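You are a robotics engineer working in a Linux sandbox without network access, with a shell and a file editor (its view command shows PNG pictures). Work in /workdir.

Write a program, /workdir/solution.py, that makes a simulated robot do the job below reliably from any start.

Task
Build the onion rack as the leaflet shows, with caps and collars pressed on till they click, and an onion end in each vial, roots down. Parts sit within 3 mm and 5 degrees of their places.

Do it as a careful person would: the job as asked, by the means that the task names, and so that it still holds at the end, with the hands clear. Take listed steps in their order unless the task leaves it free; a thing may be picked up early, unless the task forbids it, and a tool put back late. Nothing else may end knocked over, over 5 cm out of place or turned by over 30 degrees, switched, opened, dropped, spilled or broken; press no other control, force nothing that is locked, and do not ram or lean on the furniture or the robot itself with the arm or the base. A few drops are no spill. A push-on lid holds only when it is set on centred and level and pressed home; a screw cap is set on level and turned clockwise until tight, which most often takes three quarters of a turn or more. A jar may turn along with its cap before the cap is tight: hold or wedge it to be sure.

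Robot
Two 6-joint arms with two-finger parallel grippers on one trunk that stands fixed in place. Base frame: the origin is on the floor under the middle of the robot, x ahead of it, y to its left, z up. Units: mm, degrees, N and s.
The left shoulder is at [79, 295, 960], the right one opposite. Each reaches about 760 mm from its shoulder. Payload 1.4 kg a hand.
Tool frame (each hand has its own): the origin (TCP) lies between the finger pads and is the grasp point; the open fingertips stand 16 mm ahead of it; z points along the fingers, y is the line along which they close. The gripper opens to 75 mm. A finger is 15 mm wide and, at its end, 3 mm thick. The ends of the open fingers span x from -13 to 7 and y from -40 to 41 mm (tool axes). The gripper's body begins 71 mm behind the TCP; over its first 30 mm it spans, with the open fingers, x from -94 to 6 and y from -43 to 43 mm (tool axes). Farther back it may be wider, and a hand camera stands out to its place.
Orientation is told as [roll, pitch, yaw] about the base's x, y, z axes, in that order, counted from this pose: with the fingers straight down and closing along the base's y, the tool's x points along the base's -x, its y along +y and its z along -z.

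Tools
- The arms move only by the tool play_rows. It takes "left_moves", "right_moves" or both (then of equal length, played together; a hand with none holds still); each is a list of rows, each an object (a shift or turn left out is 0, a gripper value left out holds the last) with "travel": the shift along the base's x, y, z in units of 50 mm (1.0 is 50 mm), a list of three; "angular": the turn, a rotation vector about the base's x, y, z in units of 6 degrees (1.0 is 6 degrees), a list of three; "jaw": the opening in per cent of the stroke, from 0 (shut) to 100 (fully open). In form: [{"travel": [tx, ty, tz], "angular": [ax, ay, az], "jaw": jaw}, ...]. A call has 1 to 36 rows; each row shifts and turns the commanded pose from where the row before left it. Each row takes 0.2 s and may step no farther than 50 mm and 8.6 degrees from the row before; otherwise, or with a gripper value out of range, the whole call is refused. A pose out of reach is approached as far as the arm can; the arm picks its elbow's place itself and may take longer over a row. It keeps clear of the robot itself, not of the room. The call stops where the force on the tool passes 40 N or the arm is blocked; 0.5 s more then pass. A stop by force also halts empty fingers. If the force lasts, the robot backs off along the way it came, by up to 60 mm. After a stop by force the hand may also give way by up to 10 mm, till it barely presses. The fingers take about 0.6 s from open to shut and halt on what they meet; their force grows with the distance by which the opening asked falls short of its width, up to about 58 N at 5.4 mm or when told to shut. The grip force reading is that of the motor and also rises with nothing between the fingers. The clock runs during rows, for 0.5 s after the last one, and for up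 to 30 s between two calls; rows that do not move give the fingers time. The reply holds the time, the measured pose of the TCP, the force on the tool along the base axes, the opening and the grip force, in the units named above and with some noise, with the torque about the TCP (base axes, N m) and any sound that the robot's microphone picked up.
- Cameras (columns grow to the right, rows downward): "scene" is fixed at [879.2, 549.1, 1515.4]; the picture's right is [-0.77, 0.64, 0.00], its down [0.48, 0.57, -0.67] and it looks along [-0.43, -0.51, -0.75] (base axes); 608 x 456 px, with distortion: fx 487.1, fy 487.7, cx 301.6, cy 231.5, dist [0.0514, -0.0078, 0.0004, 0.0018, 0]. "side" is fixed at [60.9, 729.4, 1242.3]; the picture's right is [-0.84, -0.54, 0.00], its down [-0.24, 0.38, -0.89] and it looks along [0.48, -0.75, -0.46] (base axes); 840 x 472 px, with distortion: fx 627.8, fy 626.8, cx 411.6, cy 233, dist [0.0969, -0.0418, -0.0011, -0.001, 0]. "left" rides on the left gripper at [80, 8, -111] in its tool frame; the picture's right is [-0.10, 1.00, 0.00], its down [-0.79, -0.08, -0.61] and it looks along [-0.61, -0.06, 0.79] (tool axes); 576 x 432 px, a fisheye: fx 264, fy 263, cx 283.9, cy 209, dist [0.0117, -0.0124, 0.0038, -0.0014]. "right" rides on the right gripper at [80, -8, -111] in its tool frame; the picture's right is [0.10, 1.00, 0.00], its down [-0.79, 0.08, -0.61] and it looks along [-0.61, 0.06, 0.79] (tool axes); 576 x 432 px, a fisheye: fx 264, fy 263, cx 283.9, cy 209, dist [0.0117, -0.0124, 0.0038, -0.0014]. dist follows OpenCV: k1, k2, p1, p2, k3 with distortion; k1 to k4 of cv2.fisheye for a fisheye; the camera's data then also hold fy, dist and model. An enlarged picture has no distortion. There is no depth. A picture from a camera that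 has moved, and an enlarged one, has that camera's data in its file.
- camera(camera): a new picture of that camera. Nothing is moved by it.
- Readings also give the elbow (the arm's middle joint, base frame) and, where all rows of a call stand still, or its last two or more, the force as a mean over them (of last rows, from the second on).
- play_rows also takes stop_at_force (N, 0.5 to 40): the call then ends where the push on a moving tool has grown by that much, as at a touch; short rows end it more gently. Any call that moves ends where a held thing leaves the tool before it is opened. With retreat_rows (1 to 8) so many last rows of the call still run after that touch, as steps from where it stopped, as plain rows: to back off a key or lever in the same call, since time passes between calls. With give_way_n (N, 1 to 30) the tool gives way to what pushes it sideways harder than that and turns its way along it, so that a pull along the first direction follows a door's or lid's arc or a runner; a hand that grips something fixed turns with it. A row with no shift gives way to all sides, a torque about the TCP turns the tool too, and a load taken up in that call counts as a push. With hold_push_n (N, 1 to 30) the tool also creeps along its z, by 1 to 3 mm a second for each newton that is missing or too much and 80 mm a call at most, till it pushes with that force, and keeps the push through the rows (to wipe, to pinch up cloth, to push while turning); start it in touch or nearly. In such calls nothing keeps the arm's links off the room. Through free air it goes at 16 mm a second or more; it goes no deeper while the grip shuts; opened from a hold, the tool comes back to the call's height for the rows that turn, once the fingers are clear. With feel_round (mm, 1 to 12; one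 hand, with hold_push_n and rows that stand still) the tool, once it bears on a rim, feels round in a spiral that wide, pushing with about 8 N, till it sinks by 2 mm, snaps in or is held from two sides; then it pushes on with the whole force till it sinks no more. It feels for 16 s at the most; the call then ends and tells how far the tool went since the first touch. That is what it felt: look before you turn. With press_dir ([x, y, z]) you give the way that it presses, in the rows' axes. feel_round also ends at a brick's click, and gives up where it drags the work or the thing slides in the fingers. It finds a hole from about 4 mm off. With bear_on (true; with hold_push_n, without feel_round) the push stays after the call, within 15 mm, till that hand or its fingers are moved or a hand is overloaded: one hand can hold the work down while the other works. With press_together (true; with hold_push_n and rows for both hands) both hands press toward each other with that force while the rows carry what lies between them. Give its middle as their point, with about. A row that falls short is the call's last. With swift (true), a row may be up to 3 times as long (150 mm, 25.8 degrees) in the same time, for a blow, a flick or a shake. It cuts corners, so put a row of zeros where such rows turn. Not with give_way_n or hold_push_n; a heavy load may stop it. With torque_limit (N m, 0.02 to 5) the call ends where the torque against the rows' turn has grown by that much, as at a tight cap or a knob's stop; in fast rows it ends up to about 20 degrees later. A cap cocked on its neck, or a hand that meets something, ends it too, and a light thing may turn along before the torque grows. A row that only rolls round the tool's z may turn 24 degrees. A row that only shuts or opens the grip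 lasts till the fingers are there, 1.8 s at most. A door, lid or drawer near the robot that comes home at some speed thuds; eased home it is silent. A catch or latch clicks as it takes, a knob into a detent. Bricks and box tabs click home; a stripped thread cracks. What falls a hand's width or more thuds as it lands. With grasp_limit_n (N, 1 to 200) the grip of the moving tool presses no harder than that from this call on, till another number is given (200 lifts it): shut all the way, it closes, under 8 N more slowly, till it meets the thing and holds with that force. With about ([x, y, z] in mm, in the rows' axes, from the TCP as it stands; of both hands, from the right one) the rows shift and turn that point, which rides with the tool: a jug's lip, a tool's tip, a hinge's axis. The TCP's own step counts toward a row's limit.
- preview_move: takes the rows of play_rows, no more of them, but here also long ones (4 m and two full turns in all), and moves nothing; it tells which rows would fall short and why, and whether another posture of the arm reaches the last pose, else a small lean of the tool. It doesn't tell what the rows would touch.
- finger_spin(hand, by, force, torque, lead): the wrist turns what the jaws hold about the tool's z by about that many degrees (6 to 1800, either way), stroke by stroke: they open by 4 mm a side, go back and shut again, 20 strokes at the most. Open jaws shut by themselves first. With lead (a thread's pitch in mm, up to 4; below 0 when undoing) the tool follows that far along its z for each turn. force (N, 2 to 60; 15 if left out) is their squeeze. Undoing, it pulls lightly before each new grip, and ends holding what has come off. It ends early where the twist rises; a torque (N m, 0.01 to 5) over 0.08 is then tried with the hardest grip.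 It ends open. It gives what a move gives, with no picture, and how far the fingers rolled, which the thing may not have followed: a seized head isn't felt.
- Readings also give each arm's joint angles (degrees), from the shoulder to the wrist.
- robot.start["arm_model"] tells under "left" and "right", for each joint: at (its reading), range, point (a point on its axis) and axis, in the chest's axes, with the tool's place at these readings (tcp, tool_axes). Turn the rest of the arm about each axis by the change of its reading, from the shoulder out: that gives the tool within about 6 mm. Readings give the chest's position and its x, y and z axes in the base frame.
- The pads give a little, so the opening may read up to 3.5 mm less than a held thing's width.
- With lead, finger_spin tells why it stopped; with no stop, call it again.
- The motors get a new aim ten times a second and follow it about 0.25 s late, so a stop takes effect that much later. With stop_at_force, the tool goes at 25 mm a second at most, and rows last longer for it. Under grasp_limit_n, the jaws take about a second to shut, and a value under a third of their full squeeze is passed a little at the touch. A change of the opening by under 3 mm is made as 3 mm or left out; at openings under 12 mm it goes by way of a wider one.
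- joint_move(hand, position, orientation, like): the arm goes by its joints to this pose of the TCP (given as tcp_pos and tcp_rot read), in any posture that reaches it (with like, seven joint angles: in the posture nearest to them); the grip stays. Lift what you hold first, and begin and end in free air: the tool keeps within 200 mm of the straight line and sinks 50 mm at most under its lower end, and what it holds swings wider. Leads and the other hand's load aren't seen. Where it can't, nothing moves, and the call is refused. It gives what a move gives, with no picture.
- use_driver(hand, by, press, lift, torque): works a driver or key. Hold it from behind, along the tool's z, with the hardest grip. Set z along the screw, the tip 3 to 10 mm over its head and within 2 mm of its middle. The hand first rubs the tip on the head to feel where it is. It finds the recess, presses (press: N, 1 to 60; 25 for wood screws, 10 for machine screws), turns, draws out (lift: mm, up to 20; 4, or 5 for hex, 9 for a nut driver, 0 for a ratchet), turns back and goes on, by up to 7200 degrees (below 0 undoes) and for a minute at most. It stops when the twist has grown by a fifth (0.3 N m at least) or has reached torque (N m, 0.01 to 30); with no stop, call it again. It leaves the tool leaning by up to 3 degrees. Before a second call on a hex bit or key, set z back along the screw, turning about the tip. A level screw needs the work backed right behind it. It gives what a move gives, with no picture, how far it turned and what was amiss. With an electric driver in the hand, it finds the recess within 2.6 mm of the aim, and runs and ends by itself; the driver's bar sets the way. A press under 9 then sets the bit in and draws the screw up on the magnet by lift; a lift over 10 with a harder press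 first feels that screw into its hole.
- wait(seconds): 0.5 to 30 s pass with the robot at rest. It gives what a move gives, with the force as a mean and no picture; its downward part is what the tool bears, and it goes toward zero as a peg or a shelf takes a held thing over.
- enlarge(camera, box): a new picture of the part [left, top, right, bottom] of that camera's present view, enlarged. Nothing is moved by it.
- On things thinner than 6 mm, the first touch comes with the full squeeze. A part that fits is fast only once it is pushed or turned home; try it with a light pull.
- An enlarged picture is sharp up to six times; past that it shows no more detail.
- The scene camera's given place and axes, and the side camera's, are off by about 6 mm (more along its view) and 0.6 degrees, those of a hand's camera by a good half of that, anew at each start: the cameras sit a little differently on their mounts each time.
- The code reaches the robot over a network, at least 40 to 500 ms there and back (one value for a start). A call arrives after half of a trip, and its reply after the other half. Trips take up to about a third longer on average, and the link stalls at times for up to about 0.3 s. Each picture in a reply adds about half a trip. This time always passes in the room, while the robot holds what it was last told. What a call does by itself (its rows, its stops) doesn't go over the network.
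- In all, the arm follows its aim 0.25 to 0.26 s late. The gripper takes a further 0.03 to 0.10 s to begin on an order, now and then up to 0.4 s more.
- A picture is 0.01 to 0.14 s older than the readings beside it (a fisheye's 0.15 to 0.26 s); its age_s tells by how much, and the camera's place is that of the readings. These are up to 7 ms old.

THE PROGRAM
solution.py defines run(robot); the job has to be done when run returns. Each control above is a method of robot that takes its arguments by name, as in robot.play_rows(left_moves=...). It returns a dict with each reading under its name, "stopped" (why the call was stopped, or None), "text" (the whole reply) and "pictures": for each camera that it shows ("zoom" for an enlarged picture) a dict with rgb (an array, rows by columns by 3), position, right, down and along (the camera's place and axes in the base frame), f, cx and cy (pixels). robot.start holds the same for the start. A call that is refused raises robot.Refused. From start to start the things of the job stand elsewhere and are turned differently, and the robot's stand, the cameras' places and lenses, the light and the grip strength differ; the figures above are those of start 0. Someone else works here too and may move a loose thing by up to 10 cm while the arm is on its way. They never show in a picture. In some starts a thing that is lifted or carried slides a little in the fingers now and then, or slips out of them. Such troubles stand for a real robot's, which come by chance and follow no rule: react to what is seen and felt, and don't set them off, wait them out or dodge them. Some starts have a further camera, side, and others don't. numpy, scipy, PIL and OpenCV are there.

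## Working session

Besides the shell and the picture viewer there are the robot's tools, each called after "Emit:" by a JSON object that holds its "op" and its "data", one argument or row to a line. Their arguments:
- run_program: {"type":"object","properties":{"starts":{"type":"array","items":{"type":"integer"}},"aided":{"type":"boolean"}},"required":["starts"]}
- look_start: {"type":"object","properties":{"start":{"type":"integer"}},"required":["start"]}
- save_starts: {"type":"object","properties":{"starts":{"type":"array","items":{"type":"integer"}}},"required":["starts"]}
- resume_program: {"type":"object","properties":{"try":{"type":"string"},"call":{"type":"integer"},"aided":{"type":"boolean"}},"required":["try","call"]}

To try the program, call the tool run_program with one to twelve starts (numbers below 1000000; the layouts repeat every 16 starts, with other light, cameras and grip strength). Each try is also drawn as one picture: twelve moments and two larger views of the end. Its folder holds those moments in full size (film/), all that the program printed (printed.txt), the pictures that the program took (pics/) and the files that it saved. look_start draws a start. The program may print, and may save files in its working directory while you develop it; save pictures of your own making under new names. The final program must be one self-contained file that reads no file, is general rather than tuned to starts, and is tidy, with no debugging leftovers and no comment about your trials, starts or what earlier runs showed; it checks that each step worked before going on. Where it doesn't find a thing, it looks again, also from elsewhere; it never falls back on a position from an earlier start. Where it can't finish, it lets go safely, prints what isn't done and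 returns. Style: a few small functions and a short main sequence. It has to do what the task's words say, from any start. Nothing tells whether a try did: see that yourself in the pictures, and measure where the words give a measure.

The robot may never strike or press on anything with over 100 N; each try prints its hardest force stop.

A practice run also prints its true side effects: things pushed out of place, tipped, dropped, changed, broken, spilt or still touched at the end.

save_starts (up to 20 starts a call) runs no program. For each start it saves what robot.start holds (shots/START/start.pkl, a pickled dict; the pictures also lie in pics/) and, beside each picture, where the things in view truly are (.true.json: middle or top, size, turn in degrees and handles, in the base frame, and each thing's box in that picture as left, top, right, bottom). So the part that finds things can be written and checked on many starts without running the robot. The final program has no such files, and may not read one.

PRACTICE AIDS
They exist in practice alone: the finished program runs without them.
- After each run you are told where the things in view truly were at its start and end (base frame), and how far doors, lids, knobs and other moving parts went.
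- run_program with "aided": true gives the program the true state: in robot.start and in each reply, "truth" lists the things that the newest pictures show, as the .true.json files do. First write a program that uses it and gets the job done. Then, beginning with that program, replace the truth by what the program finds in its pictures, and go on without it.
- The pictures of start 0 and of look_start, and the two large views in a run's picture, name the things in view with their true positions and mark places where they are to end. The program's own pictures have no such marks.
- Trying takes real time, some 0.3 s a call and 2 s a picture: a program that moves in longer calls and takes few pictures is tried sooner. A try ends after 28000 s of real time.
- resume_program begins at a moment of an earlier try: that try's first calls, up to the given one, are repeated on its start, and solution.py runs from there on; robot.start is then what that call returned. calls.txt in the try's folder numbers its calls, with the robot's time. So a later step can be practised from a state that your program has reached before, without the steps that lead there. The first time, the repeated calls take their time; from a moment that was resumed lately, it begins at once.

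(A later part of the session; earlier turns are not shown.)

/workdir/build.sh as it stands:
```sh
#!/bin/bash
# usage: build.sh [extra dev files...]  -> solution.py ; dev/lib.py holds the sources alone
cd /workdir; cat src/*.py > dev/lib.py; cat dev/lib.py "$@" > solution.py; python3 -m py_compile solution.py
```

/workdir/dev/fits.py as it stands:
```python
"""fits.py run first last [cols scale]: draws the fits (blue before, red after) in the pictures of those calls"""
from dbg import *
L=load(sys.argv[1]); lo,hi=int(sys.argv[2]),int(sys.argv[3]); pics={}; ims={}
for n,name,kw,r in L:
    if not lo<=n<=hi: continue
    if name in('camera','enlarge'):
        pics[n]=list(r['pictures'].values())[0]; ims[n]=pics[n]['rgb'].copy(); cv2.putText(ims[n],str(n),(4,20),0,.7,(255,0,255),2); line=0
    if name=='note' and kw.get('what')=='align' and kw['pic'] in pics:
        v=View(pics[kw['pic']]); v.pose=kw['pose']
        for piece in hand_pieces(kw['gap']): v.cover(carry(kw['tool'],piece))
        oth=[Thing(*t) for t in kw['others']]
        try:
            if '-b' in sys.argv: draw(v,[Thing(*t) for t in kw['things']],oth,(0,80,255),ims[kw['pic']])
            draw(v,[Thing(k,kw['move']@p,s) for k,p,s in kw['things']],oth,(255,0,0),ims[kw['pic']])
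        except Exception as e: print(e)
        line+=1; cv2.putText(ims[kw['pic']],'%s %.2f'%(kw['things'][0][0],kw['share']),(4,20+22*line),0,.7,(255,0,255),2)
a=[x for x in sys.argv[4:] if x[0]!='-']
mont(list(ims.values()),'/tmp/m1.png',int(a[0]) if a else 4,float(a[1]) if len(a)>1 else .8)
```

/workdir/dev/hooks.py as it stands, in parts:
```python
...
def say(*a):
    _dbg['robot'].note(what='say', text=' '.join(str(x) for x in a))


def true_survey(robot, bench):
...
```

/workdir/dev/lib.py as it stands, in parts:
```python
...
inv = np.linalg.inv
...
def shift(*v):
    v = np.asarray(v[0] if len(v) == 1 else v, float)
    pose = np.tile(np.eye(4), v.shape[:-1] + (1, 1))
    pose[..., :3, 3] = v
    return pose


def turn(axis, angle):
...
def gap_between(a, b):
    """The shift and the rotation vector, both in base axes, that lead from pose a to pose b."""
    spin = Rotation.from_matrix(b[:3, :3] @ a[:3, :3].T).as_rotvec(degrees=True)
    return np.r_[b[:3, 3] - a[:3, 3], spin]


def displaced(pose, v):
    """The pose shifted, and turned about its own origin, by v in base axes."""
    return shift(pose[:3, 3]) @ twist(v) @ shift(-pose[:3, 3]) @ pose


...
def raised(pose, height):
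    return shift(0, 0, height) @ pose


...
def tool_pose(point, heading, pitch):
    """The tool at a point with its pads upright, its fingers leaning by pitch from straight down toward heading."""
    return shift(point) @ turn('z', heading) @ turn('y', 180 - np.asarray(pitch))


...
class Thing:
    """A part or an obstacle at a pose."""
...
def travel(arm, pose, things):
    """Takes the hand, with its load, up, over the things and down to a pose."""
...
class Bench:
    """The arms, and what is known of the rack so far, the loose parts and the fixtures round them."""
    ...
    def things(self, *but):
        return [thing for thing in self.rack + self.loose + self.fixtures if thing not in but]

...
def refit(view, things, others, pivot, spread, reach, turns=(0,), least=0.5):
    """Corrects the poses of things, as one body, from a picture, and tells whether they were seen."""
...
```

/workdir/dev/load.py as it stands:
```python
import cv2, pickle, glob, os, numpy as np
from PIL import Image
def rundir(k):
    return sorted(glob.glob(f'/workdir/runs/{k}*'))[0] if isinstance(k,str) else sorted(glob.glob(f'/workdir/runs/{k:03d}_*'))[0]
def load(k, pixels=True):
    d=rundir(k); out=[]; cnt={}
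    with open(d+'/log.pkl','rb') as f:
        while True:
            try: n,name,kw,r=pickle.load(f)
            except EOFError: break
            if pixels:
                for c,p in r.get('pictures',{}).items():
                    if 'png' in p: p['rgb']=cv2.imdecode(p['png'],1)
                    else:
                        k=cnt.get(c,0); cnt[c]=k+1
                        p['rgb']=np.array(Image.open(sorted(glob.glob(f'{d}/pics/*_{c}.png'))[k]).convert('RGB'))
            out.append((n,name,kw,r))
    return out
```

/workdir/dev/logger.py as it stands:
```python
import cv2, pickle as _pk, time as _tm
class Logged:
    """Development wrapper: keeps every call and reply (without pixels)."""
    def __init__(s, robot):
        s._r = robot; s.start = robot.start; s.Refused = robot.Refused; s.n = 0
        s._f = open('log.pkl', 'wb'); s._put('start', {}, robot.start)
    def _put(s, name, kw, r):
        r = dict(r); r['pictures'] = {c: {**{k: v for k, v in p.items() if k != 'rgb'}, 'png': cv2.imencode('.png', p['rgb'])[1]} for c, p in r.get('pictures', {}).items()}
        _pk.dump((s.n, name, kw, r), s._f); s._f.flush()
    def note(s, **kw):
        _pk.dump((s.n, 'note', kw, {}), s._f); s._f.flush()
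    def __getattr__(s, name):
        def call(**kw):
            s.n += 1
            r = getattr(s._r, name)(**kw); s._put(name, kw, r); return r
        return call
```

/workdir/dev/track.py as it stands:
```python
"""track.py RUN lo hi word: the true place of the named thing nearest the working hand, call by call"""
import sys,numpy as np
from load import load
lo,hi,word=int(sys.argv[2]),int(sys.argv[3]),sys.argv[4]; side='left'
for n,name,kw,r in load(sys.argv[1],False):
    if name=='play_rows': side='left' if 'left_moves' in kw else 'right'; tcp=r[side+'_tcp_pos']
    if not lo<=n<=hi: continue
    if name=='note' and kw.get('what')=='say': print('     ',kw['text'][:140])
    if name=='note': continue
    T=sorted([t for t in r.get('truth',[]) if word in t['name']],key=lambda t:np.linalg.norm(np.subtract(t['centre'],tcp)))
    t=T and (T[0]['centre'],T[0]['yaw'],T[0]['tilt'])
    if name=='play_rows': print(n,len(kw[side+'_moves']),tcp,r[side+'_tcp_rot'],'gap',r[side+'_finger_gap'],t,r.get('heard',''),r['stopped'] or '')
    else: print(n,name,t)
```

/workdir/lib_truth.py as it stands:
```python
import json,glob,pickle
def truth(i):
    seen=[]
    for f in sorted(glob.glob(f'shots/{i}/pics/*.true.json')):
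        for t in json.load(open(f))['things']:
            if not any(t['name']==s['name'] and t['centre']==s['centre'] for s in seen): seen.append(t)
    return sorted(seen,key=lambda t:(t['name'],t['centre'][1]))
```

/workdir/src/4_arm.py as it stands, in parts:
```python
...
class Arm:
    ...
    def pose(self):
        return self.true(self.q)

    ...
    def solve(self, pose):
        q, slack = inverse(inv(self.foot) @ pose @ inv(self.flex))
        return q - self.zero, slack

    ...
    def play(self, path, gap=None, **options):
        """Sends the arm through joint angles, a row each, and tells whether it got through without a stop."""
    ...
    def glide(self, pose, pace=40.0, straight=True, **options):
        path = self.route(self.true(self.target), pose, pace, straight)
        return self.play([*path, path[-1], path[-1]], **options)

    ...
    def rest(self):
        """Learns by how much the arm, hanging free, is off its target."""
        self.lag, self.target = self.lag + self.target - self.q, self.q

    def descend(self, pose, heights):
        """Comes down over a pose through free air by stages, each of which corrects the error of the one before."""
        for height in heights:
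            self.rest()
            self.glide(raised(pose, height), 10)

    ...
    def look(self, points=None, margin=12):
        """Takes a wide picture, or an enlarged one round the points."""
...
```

```bash
cd /workdir/dev; for a in "17 84 94" "22 84 103" "19 88 104"; do set -- $a; echo "== $1"; python track.py 015_start$1 $2 $3 rail; done; python fits.py 015_start22 84 103 3 1.0
```

```text
== 17
84 21 [270.5, 382.1, 997.0] [0.8, -1.8, -2.3] gap 42.1 ([573.0, -65.0, 758.0], -83.0, 0)  
85 22 [572.0, -55.1, 820.5] [0.8, -24.3, 6.8] gap 50.0 ([573.0, -65.0, 758.0], -83.0, 0)  
86 camera ([573.0, -65.0, 758.0], -83.0, 0)
87 6 [583.4, -58.9, 803.2] [0.7, -25.3, 6.6] gap 50.0 ([573.0, -65.0, 758.0], -83.0, 0)  
88 camera ([573.0, -65.0, 758.0], -83.0, 0)
89 5 [583.1, -61.6, 786.7] [0.9, -24.7, 5.7] gap 50.0 ([573.0, -65.0, 758.0], -83.0, 0)  
90 4 [581.4, -63.6, 775.9] [1.0, -24.0, 5.7] gap 50.0 ([573.0, -65.0, 758.0], -83.0, 0)  
91 6 [583.1, -62.7, 776.0] [1.2, -24.5, 5.7] gap 26.3 ([576.0, -66.0, 758.0], -83.0, 0)  
92 7 [582.2, -63.8, 797.2] [1.1, -23.8, 5.6] gap 0.0 ([574.0, -69.0, 758.0], -83.0, 0)  stopped in row 6 (right hand): the held thing left the tool; the commanded pose is now the measured one
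        gap 0.0 load [-3.6  1.8 -0.9 -0.  -0.8 -0.2]
93 14 [416.3, -82.4, 875.1] [1.8, -22.7, -2.3] gap 0.0 ([574.0, -69.0, 758.0], -83.0, 0)  
94 camera ([574.0, -69.0, 758.0], -83.0, 0)
        load False [ 0. -0.  0. -0. -0.  0.]
      TROUBLE the rail is not in the hand as it was gripped
== 22
84 19 [268.0, 378.4, 1000.8] [-0.6, -0.4, -2.3] gap 42.0 ([577.0, -88.0, 758.0], -96.0, 0)  
85 22 [570.3, -84.1, 812.6] [0.0, -25.0, -3.6] gap 50.0 ([577.0, -88.0, 758.0], -96.0, 0)  
86 camera ([577.0, -88.0, 758.0], -96.0, 0)
87 5 [573.0, -82.9, 790.3] [-0.1, -25.7, -3.8] gap 50.0 ([577.0, -88.0, 758.0], -96.0, 0)  
88 camera ([577.0, -88.0, 758.0], -96.0, 0)
89 4 [578.3, -80.5, 784.4] [0.1, -27.1, -3.6] gap 50.0 ([577.0, -88.0, 758.0], -96.0, 0)  
90 4 [574.9, -83.5, 770.9] [0.1, -26.1, -3.7] gap 50.0 ([577.0, -88.0, 758.0], -96.0, 0)  
91 6 [575.1, -83.1, 771.1] [0.1, -26.2, -3.7] gap 25.9 ([579.0, -87.0, 758.0], -96.0, 0)  
92 7 [568.7, -83.7, 787.3] [-0.6, -24.6, -3.0] gap 25.9 ([572.0, -89.0, 773.0], -95.0, 2)  
        gap 25.9 load [-1.3 -0.5 -0.5  0.1 -0.1  0.2]
93 13 [447.6, -34.6, 874.0] [0.2, -26.3, 9.7] gap 25.8 ([452.0, -40.0, 860.0], -82.0, 0)  
94 camera ([452.0, -40.0, 860.0], -82.0, 0)
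        load True [-1.3  0.2  0.8 -0.3  0.3 -0.4]
95 4 [448.7, -36.9, 866.6] [0.3, -26.8, 8.8] gap 25.8 ([453.0, -41.0, 853.0], -83.0, 1)  
96 4 [448.4, -38.2, 861.3] [0.4, -27.0, 8.7] gap 25.8 ([452.0, -42.0, 848.0], -83.0, 1)  
97 8 [449.5, -34.2, 849.4] [2.1, -26.8, 8.3] gap 25.8 ([454.0, -38.0, 837.0], -83.0, 2)  
        drop_on (22, 0) -> None [ 1.9  4.6 17.   1.7 -0.1  0.3] F [3.2, 2.6, 5.0] gap 25.8
98 6 [450.3, -32.6, 847.7] [2.7, -27.0, 8.1] gap 25.8 ([455.0, -36.0, 835.0], -83.0, 3)  
99 26 [447.9, -34.2, 845.5] [3.4, -26.3, 7.4] gap 25.7 ([454.0, -39.0, 833.0], -83.0, 3)  
100 26 [445.8, -37.0, 844.3] [1.3, -25.9, 9.0] gap 23.8 ([452.0, -43.0, 830.0], -82.0, 5)  
        sink (22,) -> False [-1.1  0.3 12.   1.   0.8  0.3] F [-1.0, -2.4, 8.2] gap 23.8
101 2 [447.3, -39.2, 846.2] [1.6, -25.9, 8.7] gap 23.8 ([451.0, -42.0, 830.0], -82.0, 5)  
102 8 [446.6, -41.0, 864.5] [1.1, -25.3, 9.1] gap 23.4 ([451.0, -44.0, 847.0], -82.0, 6)  
103 camera ([451.0, -44.0, 847.0], -82.0, 6)
        load False [ 0.  0.  0.  0.  0. -0.]
      TROUBLE the rail is not in the hand as it was gripped
== 19
88 23 [261.8, 372.5, 1004.0] [-1.9, 0.3, -0.7] gap 42.1 ([611.0, -86.0, 758.0], 94.0, 0)  
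89 23 [612.0, -85.4, 814.5] [2.2, -29.2, 3.6] gap 50.2 ([611.0, -86.0, 758.0], 94.0, 0)  
90 camera ([611.0, -86.0, 758.0], 94.0, 0)
91 6 [605.3, -88.6, 782.9] [1.3, -28.5, 4.7] gap 50.2 ([611.0, -86.0, 758.0], 94.0, 0)  
92 camera ([611.0, -86.0, 758.0], 94.0, 0)
93 4 [611.9, -84.3, 785.8] [2.5, -29.9, 3.5] gap 50.2 ([611.0, -86.0, 758.0], 94.0, 0)  
94 5 [608.9, -83.6, 770.0] [2.1, -29.8, 4.3] gap 50.2 ([611.0, -86.0, 758.0], 94.0, 0)  
95 6 [610.2, -82.4, 771.2] [2.4, -30.0, 4.2] gap 24.2 ([615.0, -83.0, 760.0], 94.0, 3)  
96 7 [602.8, -83.1, 783.6] [1.7, -28.1, 5.0] gap 22.3 ([609.0, -84.0, 768.0], 95.0, 12)  
        gap 22.3 load [ 0.4 -1.8  1.3  0.2  0.4  0.2]
97 13 [481.0, -126.1, 873.2] [2.3, -30.0, -2.0] gap 22.3 ([488.0, -128.0, 859.0], 88.0, 14)  
98 camera ([488.0, -128.0, 859.0], 88.0, 14)
        load True [ 1.2 -0.2 -0.5  0.7 -0.9 -0.1]
99 4 [481.7, -126.0, 863.8] [2.6, -29.0, -1.9] gap 22.3 ([487.0, -125.0, 850.0], 88.0, 13)  
100 4 [484.1, -125.7, 858.1] [2.8, -29.0, -1.7] gap 22.3 ([490.0, -125.0, 845.0], 89.0, 13)  
101 8 [488.6, -125.3, 855.5] [3.3, -29.8, -2.7] gap 22.1 ([495.0, -125.0, 844.0], 88.0, 14)  
        drop_on (22, 0) -> None [ 5.3  1.4 25.5  0.5 -1.2 -0.3] F [-0.7, 0.3, 9.2] gap 22.1
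102 2 [489.0, -125.9, 857.3] [3.3, -29.9, -3.0] gap 22.1 ([495.0, -125.0, 844.0], 88.0, 14)  
103 5 [488.4, -126.5, 863.1] [3.0, -29.3, -3.0] gap 22.1 ([494.0, -126.0, 849.0], 88.0, 13)  
104 camera ([494.0, -126.0, 849.0], 88.0, 13)
        load False [ 0.  0.  0. -0. -0.  0.]
      TROUBLE the rail is not in the hand as it was gripped
```

View /tmp/m1.png

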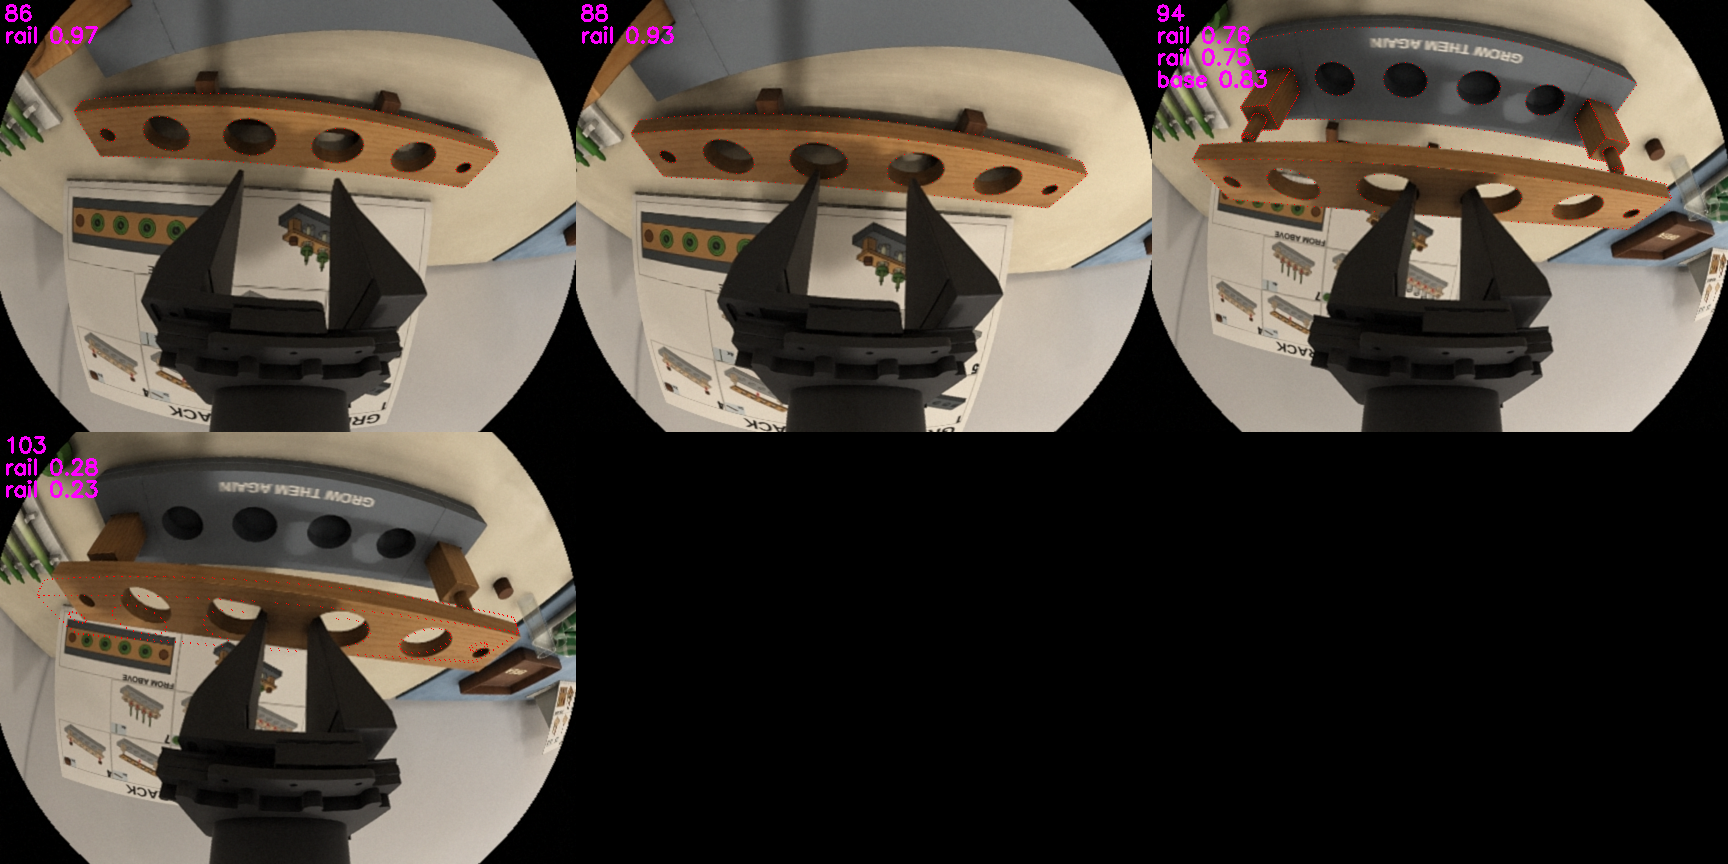

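```bash
cd /workdir/dev; cat > /tmp/a.py <<'E'
import sys; sys.path[:0]=['/workdir','/workdir/dev']
from load import load
for k,lo,hi in (('015_start22',94,100),('015_start19',98,101),('015_start24',80,104)):
    print(k)
    for n,name,kw,r in load(k,False):
        if lo<=n<=hi and name in('play_rows',):
            print(n,[(t['name'][-4:],t['centre'],t['yaw'],t['tilt']) for t in r.get('truth',[]) if t['name'][-4:] in('base','post','rail')])
E
python /tmp/a.py | cut -c1-260; cd ..; python - <<'E'
from lib_truth import truth
for i in range(16):
    T=truth(i); print(i,[(t['name'][-4:],[int(v) for v in t['centre'][:2]],int(t['yaw'])) for t in T if t['name'][-4:] in('base','rail')])
E
```

```text
015_start22
95 [('base', [451.0, -42.0, 754.0], -83.0, 0), ('post', [434.0, 89.0, 794.0], 98.0, 0), ('post', [468.0, -173.0, 794.0], -173.0, 0), ('rail', [453.0, -41.0, 853.0], -83.0, 1)]
96 [('base', [451.0, -42.0, 754.0], -83.0, 0), ('post', [434.0, 89.0, 794.0], 98.0, 0), ('post', [468.0, -173.0, 794.0], -173.0, 0), ('rail', [452.0, -42.0, 848.0], -83.0, 1)]
97 [('base', [451.0, -42.0, 754.0], -83.0, 0), ('post', [434.0, 91.0, 794.0], 97.0, 3), ('post', [469.0, -171.0, 795.0], -173.0, 4), ('rail', [454.0, -38.0, 837.0], -83.0, 2)]
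98 [('base', [451.0, -42.0, 754.0], -83.0, 0), ('post', [435.0, 91.0, 795.0], 97.0, 5), ('post', [470.0, -170.0, 795.0], -173.0, 6), ('rail', [455.0, -36.0, 835.0], -83.0, 3)]
99 [('base', [451.0, -42.0, 754.0], -83.0, 0), ('post', [435.0, 90.0, 794.0], 97.0, 2), ('post', [468.0, -172.0, 794.0], -173.0, 2), ('rail', [454.0, -39.0, 833.0], -83.0, 3)]
100 [('base', [451.0, -42.0, 754.0], -83.0, 0), ('post', [435.0, 91.0, 795.0], 97.0, 3), ('post', [469.0, -173.0, 794.0], -173.0, 0), ('rail', [452.0, -43.0, 830.0], -82.0, 5)]
015_start19
99 [('base', [483.0, -128.0, 754.0], -92.0, 0), ('post', [478.0, -260.0, 794.0], 177.0, 0), ('post', [488.0, 4.0, 794.0], 88.0, 0), ('rail', [487.0, -125.0, 850.0], 88.0, 13)]
100 [('base', [483.0, -128.0, 754.0], -92.0, 0), ('post', [478.0, -260.0, 794.0], 177.0, 0), ('post', [488.0, 4.0, 794.0], 88.0, 0), ('rail', [490.0, -125.0, 845.0], 89.0, 13)]
101 [('base', [483.0, -128.0, 754.0], -92.0, 0), ('post', [480.0, -259.0, 794.0], 178.0, 3), ('post', [491.0, 5.0, 795.0], 88.0, 6), ('rail', [495.0, -125.0, 844.0], 88.0, 14)]
015_start24
80 [('base', [515.0, -61.0, 754.0], -89.0, 0), ('post', [512.0, 71.0, 795.0], -1.0, 2), ('post', [516.0, -193.0, 794.0], -89.0, 0), ('rail', [617.0, -98.0, 758.0], -91.0, 0)]
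81 [('base', [515.0, -61.0, 754.0], -89.0, 0), ('post', [513.0, 71.0, 794.0], 1.0, 0), ('post', [516.0, -193.0, 794.0], -89.0, 0), ('rail', [617.0, -98.0, 758.0], -91.0, 0)]
82 [('base', [515.0, -61.0, 754.0], -89.0, 0), ('post', [513.0, 71.0, 794.0], 1.0, 0), ('post', [516.0, -193.0, 794.0], -89.0, 0), ('rail', [617.0, -98.0, 758.0], -91.0, 0)]
84 [('base', [515.0, -61.0, 754.0], -89.0, 0), ('post', [513.0, 71.0, 794.0], 1.0, 0), ('post', [516.0, -193.0, 794.0], -89.0, 0), ('rail', [617.0, -98.0, 758.0], -91.0, 0)]
85 [('base', [515.0, -61.0, 754.0], -89.0, 0), ('post', [513.0, 71.0, 794.0], 1.0, 0), ('post', [516.0, -193.0, 794.0], -89.0, 0), ('rail', [617.0, -98.0, 758.0], -91.0, 0)]
87 [('base', [515.0, -61.0, 754.0], -89.0, 0), ('post', [513.0, 71.0, 794.0], 1.0, 0), ('post', [516.0, -193.0, 794.0], -89.0, 0), ('rail', [617.0, -98.0, 758.0], -91.0, 0)]
89 [('base', [515.0, -61.0, 754.0], -89.0, 0), ('post', [513.0, 71.0, 794.0], 1.0, 0), ('post', [516.0, -193.0, 794.0], -89.0, 0), ('rail', [617.0, -98.0, 758.0], -91.0, 0)]
90 [('base', [515.0, -61.0, 754.0], -89.0, 0), ('post', [513.0, 71.0, 794.0], 1.0, 0), ('post', [516.0, -193.0, 794.0], -89.0, 0), ('rail', [617.0, -98.0, 758.0], -91.0, 0)]
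91 [('base', [515.0, -61.0, 754.0], -89.0, 0), ('post', [513.0, 71.0, 794.0], 1.0, 0), ('post', [516.0, -193.0, 794.0], -89.0, 0), ('rail', [620.0, -96.0, 758.0], -91.0, 1)]
92 [('base', [515.0, -61.0, 754.0], -89.0, 0), ('post', [513.0, 71.0, 794.0], 1.0, 0), ('post', [516.0, -193.0, 794.0], -89.0, 0), ('rail', [617.0, -97.0, 776.0], -91.0, 0)]
93 [('base', [515.0, -61.0, 754.0], -89.0, 0), ('post', [513.0, 71.0, 794.0], 1.0, 0), ('post', [516.0, -193.0, 794.0], -89.0, 0), ('rail', [517.0, -59.0, 860.0], -89.0, 2)]
95 [('base', [515.0, -61.0, 754.0], -89.0, 0), ('post', [513.0, 71.0, 794.0], 1.0, 0), ('post', [516.0, -193.0, 794.0], -89.0, 0), ('rail', [515.0, -58.0, 855.0], -89.0, 2)]
96 [('base', [515.0, -61.0, 754.0], -89.0, 0), ('post', [513.0, 71.0, 794.0], 1.0, 0), ('post', [516.0, -193.0, 794.0], -89.0, 0), ('rail', [514.0, -62.0, 846.0], -89.0, 1)]
97 [('base', [515.0, -61.0, 754.0], -89.0, 0), ('post', [511.0, 70.0, 795.0], 1.0, 3), ('post', [515.0, -194.0, 795.0], -89.0, 4), ('rail', [511.0, -63.0, 822.0], -89.0, 1)]
98 [('base', [515.0, -61.0, 754.0], -89.0, 0), ('post', [513.0, 70.0, 794.0], 1.0, 0), ('post', [517.0, -193.0, 794.0], -89.0, 1), ('rail', [514.0, -62.0, 818.0], -89.0, 0)]
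99 [('base', [515.0, -61.0, 754.0], -89.0, 0), ('post', [514.0, 70.0, 794.0], 1.0, 1), ('post', [517.0, -193.0, 794.0], -89.0, 0), ('rail', [515.0, -62.0, 820.0], -90.0, 1)]
100 [('base', [515.0, -61.0, 754.0], -89.0, 0), ('post', [513.0, 70.0, 794.0], 1.0, 0), ('post', [517.0, -193.0, 794.0], -89.0, 0), ('rail', [515.0, -62.0, 818.0], -89.0, 0)]
101 [('base', [515.0, -61.0, 754.0], -89.0, 0), ('post', [513.0, 70.0, 794.0], 1.0, 0), ('post', [517.0, -193.0, 794.0], -89.0, 0), ('rail', [515.0, -62.0, 818.0], -89.0, 0)]
103 [('base', [515.0, -61.0, 754.0], -89.0, 0), ('post', [513.0, 70.0, 794.0], 1.0, 0), ('post', [517.0, -193.0, 794.0], -89.0, 0), ('rail', [515.0, -62.0, 818.0], -89.0, 0)]
0 [('base', [530, -42], -85), ('rail', [686, 40], -96)]
1 [('base', [424, -93], -92), ('rail', [573, -65], -83)]
2 [('base', [457, -144], 85), ('rail', [574, -146], -96)]
3 [('base', [483, -128], -92), ('rail', [611, -86], 94)]
4 [('base', [420, -120], -88), ('rail', [567, -195], -80)]
5 [('base', [553, -55], -96), ('rail', [669, -17], -86)]
6 [('base', [451, -42], -83), ('rail', [577, -88], -96)]
7 [('base', [459, 18], -100), ('rail', [589, 2], -83)]
8 [('base', [515, -61], -89), ('rail', [617, -98], -91)]
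9 [('base', [410, 12], -89), ('rail', [565, 34], -87)]
10 [('base', [451, -95], -83), ('rail', [567, -70], -88)]
11 [('base', [396, 55], 108), ('rail', [617, -30], -90)]
12 [('base', [506, -56], -88), ('rail', [622, -103], -87)]
13 [('base', [514, -100], 78), ('rail', [671, -71], -90)]
14 [('base', [462, -95], 95), ('rail', [638, -103], -89)]
15 [('base', [449, -111], 77), ('rail', [625, -96], -92)]
```

```bash
cd /workdir
cat > dev/exp11.py <<'E'


def run(robot):
    robot=Logged(robot); bench=Bench(robot); true_survey(robot,bench)
    rail=[t for t in bench.loose if t.kind=='rail'][0]
    if rail.pose[1,0]<0: rail.pose=rail.pose@turn('z',180)
    home=rail.pose.copy(); a=bench.arms[1]
    def true():
        T=[t for t in a.reply.get('truth',[]) if 'rail' in t['name']]
        return T and (T[0]['centre'],T[0]['yaw'],T[0]['tilt'])
    for pitch,dx,deep,force in [(20,0,11.5,60),(30,0,11.5,60),(40,0,11.5,60),(30,3,11.5,60),(30,-3,11.5,60),(30,0,11.5,20),(40,0,11.5,20),(30,0,8,60),(45,0,11.5,60),(20,0,14,60),(30,0,14,60),(40,0,14,60),(40,3,11.5,60),(40,-3,11.5,60)]:
        # lowest corner of the fingertip 'deep' under the top, the finger's width at the rim centred on the hole
        p=np.radians(pitch); near=-deep*np.tan(p); up=deep-13*np.sin(p)
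        far=13*np.cos(p)+up*np.tan(np.radians(41-pitch)) if up>0 else deep/np.tan(p)
        G=shift(0,0,12)@turn('z',-90)@shift(dx-(near+far)/2,0,-deep)@tool_pose([0,0,0],0,pitch)@shift(-6.5,0,-16)
        if a.solve(rail.pose@G)[1]<1: say('skip',pitch); continue
        a.jaw=100*50/75
        travel(a,raised(rail.pose@G,45),bench.things())
        for heights,reach in([22],12),([9,0],3):
            refit(a.look(),[rail],bench.things(rail),shift(rail.middle),[6,6,2,.3,.3,4],reach,least=.3)
            a.descend(rail.pose@G,heights)
        t0=true(); e0=gap_between(rail.pose@G,a.pose); load=inv(a.pose)@rail.pose
        a.play([a.target]*6,gap=0,grasp_limit_n=force); t1=true(); g1=a.gap
        P=a.pose; ok=a.glide(raised(P,30),10); a.rest(); g2=a.gap
        if ok:
            a.glide(displaced(raised(P,40),[-10,10,0,0,0,3]),20); a.glide(raised(P,30),20); a.rest()
        v=a.look(); part=Thing('rail',a.pose@load); before=part.pose
        seen=refit(v,[part],[],a.pose@shift(0,0,8)@turn('x',90),[3,3,2,2,2,5],8,range(-16,17,4),.3)
        say(pitch,dx,deep,force,'err',e0[:3],'gaps',g1,g2,a.gap,'ok',ok,'inhand',seen,gap_between(before,part.pose),'\n      ',t0,t1,true())
        if a.gap>5:
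            load=inv(a.pose)@part.pose; a.descend(home@inv(load),[10,2]); rail.pose=home.copy()
        a.play([a.target]*2,gap=50); a.glide(raised(a.pose,40),10); a.rest()
        refit(a.look(),[rail],bench.things(rail),shift(rail.middle),[10,10,4,2,2,4],25,(-6,-3,0,3,6),least=.3)
E
./build.sh dev/logger.py dev/hooks.py dev/exp11.py; cd dev; python fits.py 015_start22 42 50 2 1.0;  python fits.py 015_start24 38 50 2 1.0
```

```text
(no output)
```

Emit:
{"op": "run_program", "data": {
  "starts": [18,20,17,19],
  "aided": true
}}

```text
start 18: the program ran to its end; ended at 508 s after 267 calls; force stops 0; side effects: none; picture: runs/016_start18/film.png
truly, at the start (base frame, mm): slate base middle [457.0, -144.0, 754.0], turned 85.0 degrees; square post middle [415.0, 172.0, 780.0], turned -16.0 degrees; square post middle [657.0, 204.0, 780.0], turned 155.0 degrees; vial rail middle [574.0, -146.0, 758.0], turned -96.0 degrees; growing vial middle [377.0, 249.0, 784.0], turned 163.0 degrees; green onion end middle [554.0, -363.0, 759.0], turned -75.0 degrees; growing vial middle [486.0, 166.0, 784.0], turned -72.0 degrees; green onion end middle [564.0, -402.0, 759.0], turned -75.0 degrees; growing vial middle [525.0, 242.0, 784.0], turned -104.0 degrees; green onion end middle [574.0, -440.0, 759.0], turned -75.0 degrees; growing vial middle [399.0, 74.0, 784.0], turned -79.0 degrees; green onion end middle [584.0, -479.0, 759.0], turned -75.0 degrees; post cap middle [660.0, 130.0, 749.0], turned 124.0 degrees; post cap middle [556.0, 65.0, 749.0], turned -47.0 degrees; vial collar middle [335.0, -198.0, 749.0], turned -135.0 degrees; vial collar middle [308.0, -380.0, 749.0], turned 105.0 degrees
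truly, at the end (base frame, mm): slate base middle [457.0, -144.0, 754.0], turned 85.0 degrees; square post middle [415.0, 172.0, 780.0], turned -16.0 degrees; square post middle [657.0, 204.0, 780.0], turned 155.0 degrees; vial rail middle [582.0, -148.0, 746.0], turned -100.0 degrees; growing vial middle [377.0, 249.0, 784.0], turned 163.0 degrees; green onion end middle [554.0, -363.0, 759.0], turned -75.0 degrees; growing vial middle [486.0, 166.0, 784.0], turned -72.0 degrees; green onion end middle [564.0, -402.0, 759.0], turned -75.0 degrees; growing vial middle [525.0, 242.0, 784.0], turned -104.0 degrees; green onion end middle [574.0, -440.0, 759.0], turned -75.0 degrees; growing vial middle [399.0, 74.0, 784.0], turned -79.0 degrees; green onion end middle [584.0, -479.0, 759.0], turned -75.0 degrees; post cap middle [660.0, 130.0, 749.0], turned 124.0 degrees; post cap middle [556.0, 65.0, 749.0], turned -47.0 degrees; vial collar middle [335.0, -198.0, 749.0], turned -135.0 degrees; vial collar middle [308.0, -380.0, 749.0], turned 105.0 degrees

start 20: the program ran to its end; ended at 378 s after 262 calls; force stops 0; side effects: none; picture: runs/016_start20/film.png
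truly, at the start (base frame, mm): slate base middle [420.0, -120.0, 754.0], turned -88.0 degrees; square post middle [480.0, 180.0, 780.0], turned -178.0 degrees; square post middle [465.0, 245.0, 780.0], turned 133.0 degrees; vial rail middle [567.0, -195.0, 758.0], turned -80.0 degrees; growing vial middle [281.0, 253.0, 784.0], turned -83.0 degrees; green onion end middle [498.0, -406.0, 759.0], turned -82.0 degrees; growing vial middle [327.0, 195.0, 784.0], turned -31.0 degrees; green onion end middle [503.0, -446.0, 759.0], turned -82.0 degrees; growing vial middle [400.0, 200.0, 784.0], turned -60.0 degrees; green onion end middle [509.0, -485.0, 759.0], turned -82.0 degrees; growing vial middle [531.0, 29.0, 784.0], turned -163.0 degrees; green onion end middle [514.0, -525.0, 759.0], turned -82.0 degrees; post cap middle [501.0, 113.0, 749.0], turned 58.0 degrees; post cap middle [569.0, 177.0, 749.0], turned -16.0 degrees; vial collar middle [305.0, -256.0, 749.0], turned 63.0 degrees; vial collar middle [293.0, -347.0, 749.0], turned 12.0 degrees
truly, at the end (base frame, mm): slate base middle [420.0, -120.0, 754.0], turned -88.0 degrees; square post middle [480.0, 180.0, 780.0], turned -178.0 degrees; square post middle [465.0, 245.0, 780.0], turned 133.0 degrees; vial rail middle [567.0, -195.0, 746.0], turned -80.0 degrees; growing vial middle [281.0, 253.0, 784.0], turned -83.0 degrees; green onion end middle [498.0, -406.0, 759.0], turned -82.0 degrees; growing vial middle [327.0, 195.0, 784.0], turned -31.0 degrees; green onion end middle [503.0, -446.0, 759.0], turned -82.0 degrees; growing vial middle [400.0, 200.0, 784.0], turned -60.0 degrees; green onion end middle [509.0, -485.0, 759.0], turned -82.0 degrees; growing vial middle [531.0, 29.0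, 784.0], turned -163.0 degrees; green onion end middle [514.0, -525.0, 759.0], turned -82.0 degrees; post cap middle [501.0, 113.0, 749.0], turned 58.0 degrees; post cap middle [569.0, 177.0, 749.0], turned -16.0 degrees; vial collar middle [305.0, -256.0, 749.0], turned 63.0 degrees; vial collar middle [293.0, -347.0, 749.0], turned 12.0 degrees

start 17: the program ran to its end; ended at 480 s after 258 calls; force stops 3, the hardest at 42 N; side effects: none; picture: runs/016_start17/film.png
truly, at the start (base frame, mm): slate base middle [424.0, -92.0, 754.0], turned -92.0 degrees; square post middle [339.0, 47.0, 780.0], turned 41.0 degrees; square post middle [731.0, 237.0, 780.0], turned -31.0 degrees; vial rail middle [573.0, -65.0, 758.0], turned -83.0 degrees; growing vial middle [282.0, 286.0, 784.0], turned 29.0 degrees; green onion end middle [451.0, -314.0, 759.0], turned -70.0 degrees; growing vial middle [375.0, 159.0, 784.0], turned -76.0 degrees; green onion end middle [465.0, -352.0, 759.0], turned -70.0 degrees; growing vial middle [310.0, 207.0, 784.0], turned -111.0 degrees; green onion end middle [479.0, -390.0, 759.0], turned -70.0 degrees; growing vial middle [465.0, 192.0, 784.0], turned -117.0 degrees; green onion end middle [492.0, -427.0, 759.0], turned -70.0 degrees; post cap middle [500.0, 96.0, 749.0], turned 82.0 degrees; post cap middle [592.0, 151.0, 749.0], turned -53.0 degrees; vial collar middle [476.0, -536.0, 749.0], turned 23.0 degrees; vial collar middle [603.0, -313.0, 749.0], turned -73.0 degrees
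truly, at the end (base frame, mm): slate base middle [424.0, -92.0, 754.0], turned -92.0 degrees; square post middle [339.0, 47.0, 780.0], turned 41.0 degrees; square post middle [731.0, 237.0, 780.0], turned -31.0 degrees; vial rail middle [565.0, -65.0, 754.0], turned -85.0 degrees; growing vial middle [282.0, 286.0, 784.0], turned 29.0 degrees; green onion end middle [451.0, -314.0, 759.0], turned -70.0 degrees; growing vial middle [375.0, 159.0, 784.0], turned -76.0 degrees; green onion end middle [465.0, -352.0, 759.0], turned -70.0 degrees; growing vial middle [310.0, 207.0, 784.0], turned -111.0 degrees; green onion end middle [479.0, -390.0, 759.0], turned -70.0 degrees; growing vial middle [465.0, 192.0, 784.0], turned -117.0 degrees; green onion end middle [492.0, -427.0, 759.0], turned -70.0 degrees; post cap middle [497.0, 99.0, 749.0], turned 87.0 degrees; post cap middle [592.0, 151.0, 749.0], turned -53.0 degrees; vial collar middle [476.0, -536.0, 749.0], turned 23.0 degrees; vial collar middle [603.0, -313.0, 749.0], turned -73.0 degrees

start 19: the program ran to its end; ended at 361 s after 234 calls; force stops 1, the hardest at 40 N; side effects: none; picture: runs/016_start19/film.png
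truly, at the start (base frame, mm): slate base middle [483.0, -128.0, 754.0], turned -92.0 degrees; square post middle [401.0, -80.0, 780.0], turned 170.0 degrees; square post middle [651.0, 217.0, 780.0], turned 99.0 degrees; vial rail middle [611.0, -86.0, 758.0], turned 94.0 degrees; growing vial middle [351.0, 276.0, 784.0], turned -133.0 degrees; green onion end middle [588.0, -384.0, 759.0], turned -92.0 degrees; growing vial middle [355.0, 55.0, 784.0], turned -64.0 degrees; green onion end middle [587.0, -424.0, 759.0], turned -92.0 degrees; growing vial middle [390.0, 163.0, 784.0], turned 159.0 degrees; green onion end middle [586.0, -464.0, 759.0], turned -92.0 degrees; growing vial middle [452.0, 159.0, 784.0], turned 176.0 degrees; green onion end middle [585.0, -504.0, 759.0], turned -92.0 degrees; post cap middle [523.0, 117.0, 749.0], turned 87.0 degrees; post cap middle [707.0, 155.0, 749.0], turned 95.0 degrees; vial collar middle [473.0, -534.0, 749.0], turned -103.0 degrees; vial collar middle [461.0, -407.0, 749.0], turned -41.0 degrees
truly, at the end (base frame, mm): slate base middle [483.0, -128.0, 754.0], turned -92.0 degrees; square post middle [401.0, -80.0, 780.0], turned 170.0 degrees; square post middle [651.0, 217.0, 780.0], turned 99.0 degrees; vial rail middle [617.0, -88.0, 754.0], turned 91.0 degrees; growing vial middle [351.0, 276.0, 784.0], turned -133.0 degrees; green onion end middle [588.0, -384.0, 759.0], turned -92.0 degrees; growing vial middle [355.0, 55.0, 784.0], turned -64.0 degrees; green onion end middle [587.0, -424.0, 759.0], turned -92.0 degrees; growing vial middle [390.0, 163.0, 784.0], turned 159.0 degrees; green onion end middle [586.0, -464.0, 759.0], turned -92.0 degrees; growing vial middle [452.0, 159.0,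 784.0], turned 176.0 degrees; green onion end middle [585.0, -504.0, 759.0], turned -92.0 degrees; post cap middle [523.0, 117.0, 749.0], turned 87.0 degrees; post cap middle [707.0, 155.0, 749.0], turned 95.0 degrees; vial collar middle [473.0, -534.0, 749.0], turned -103.0 degrees; vial collar middle [461.0, -407.0, 749.0], turned -41.0 degrees
```

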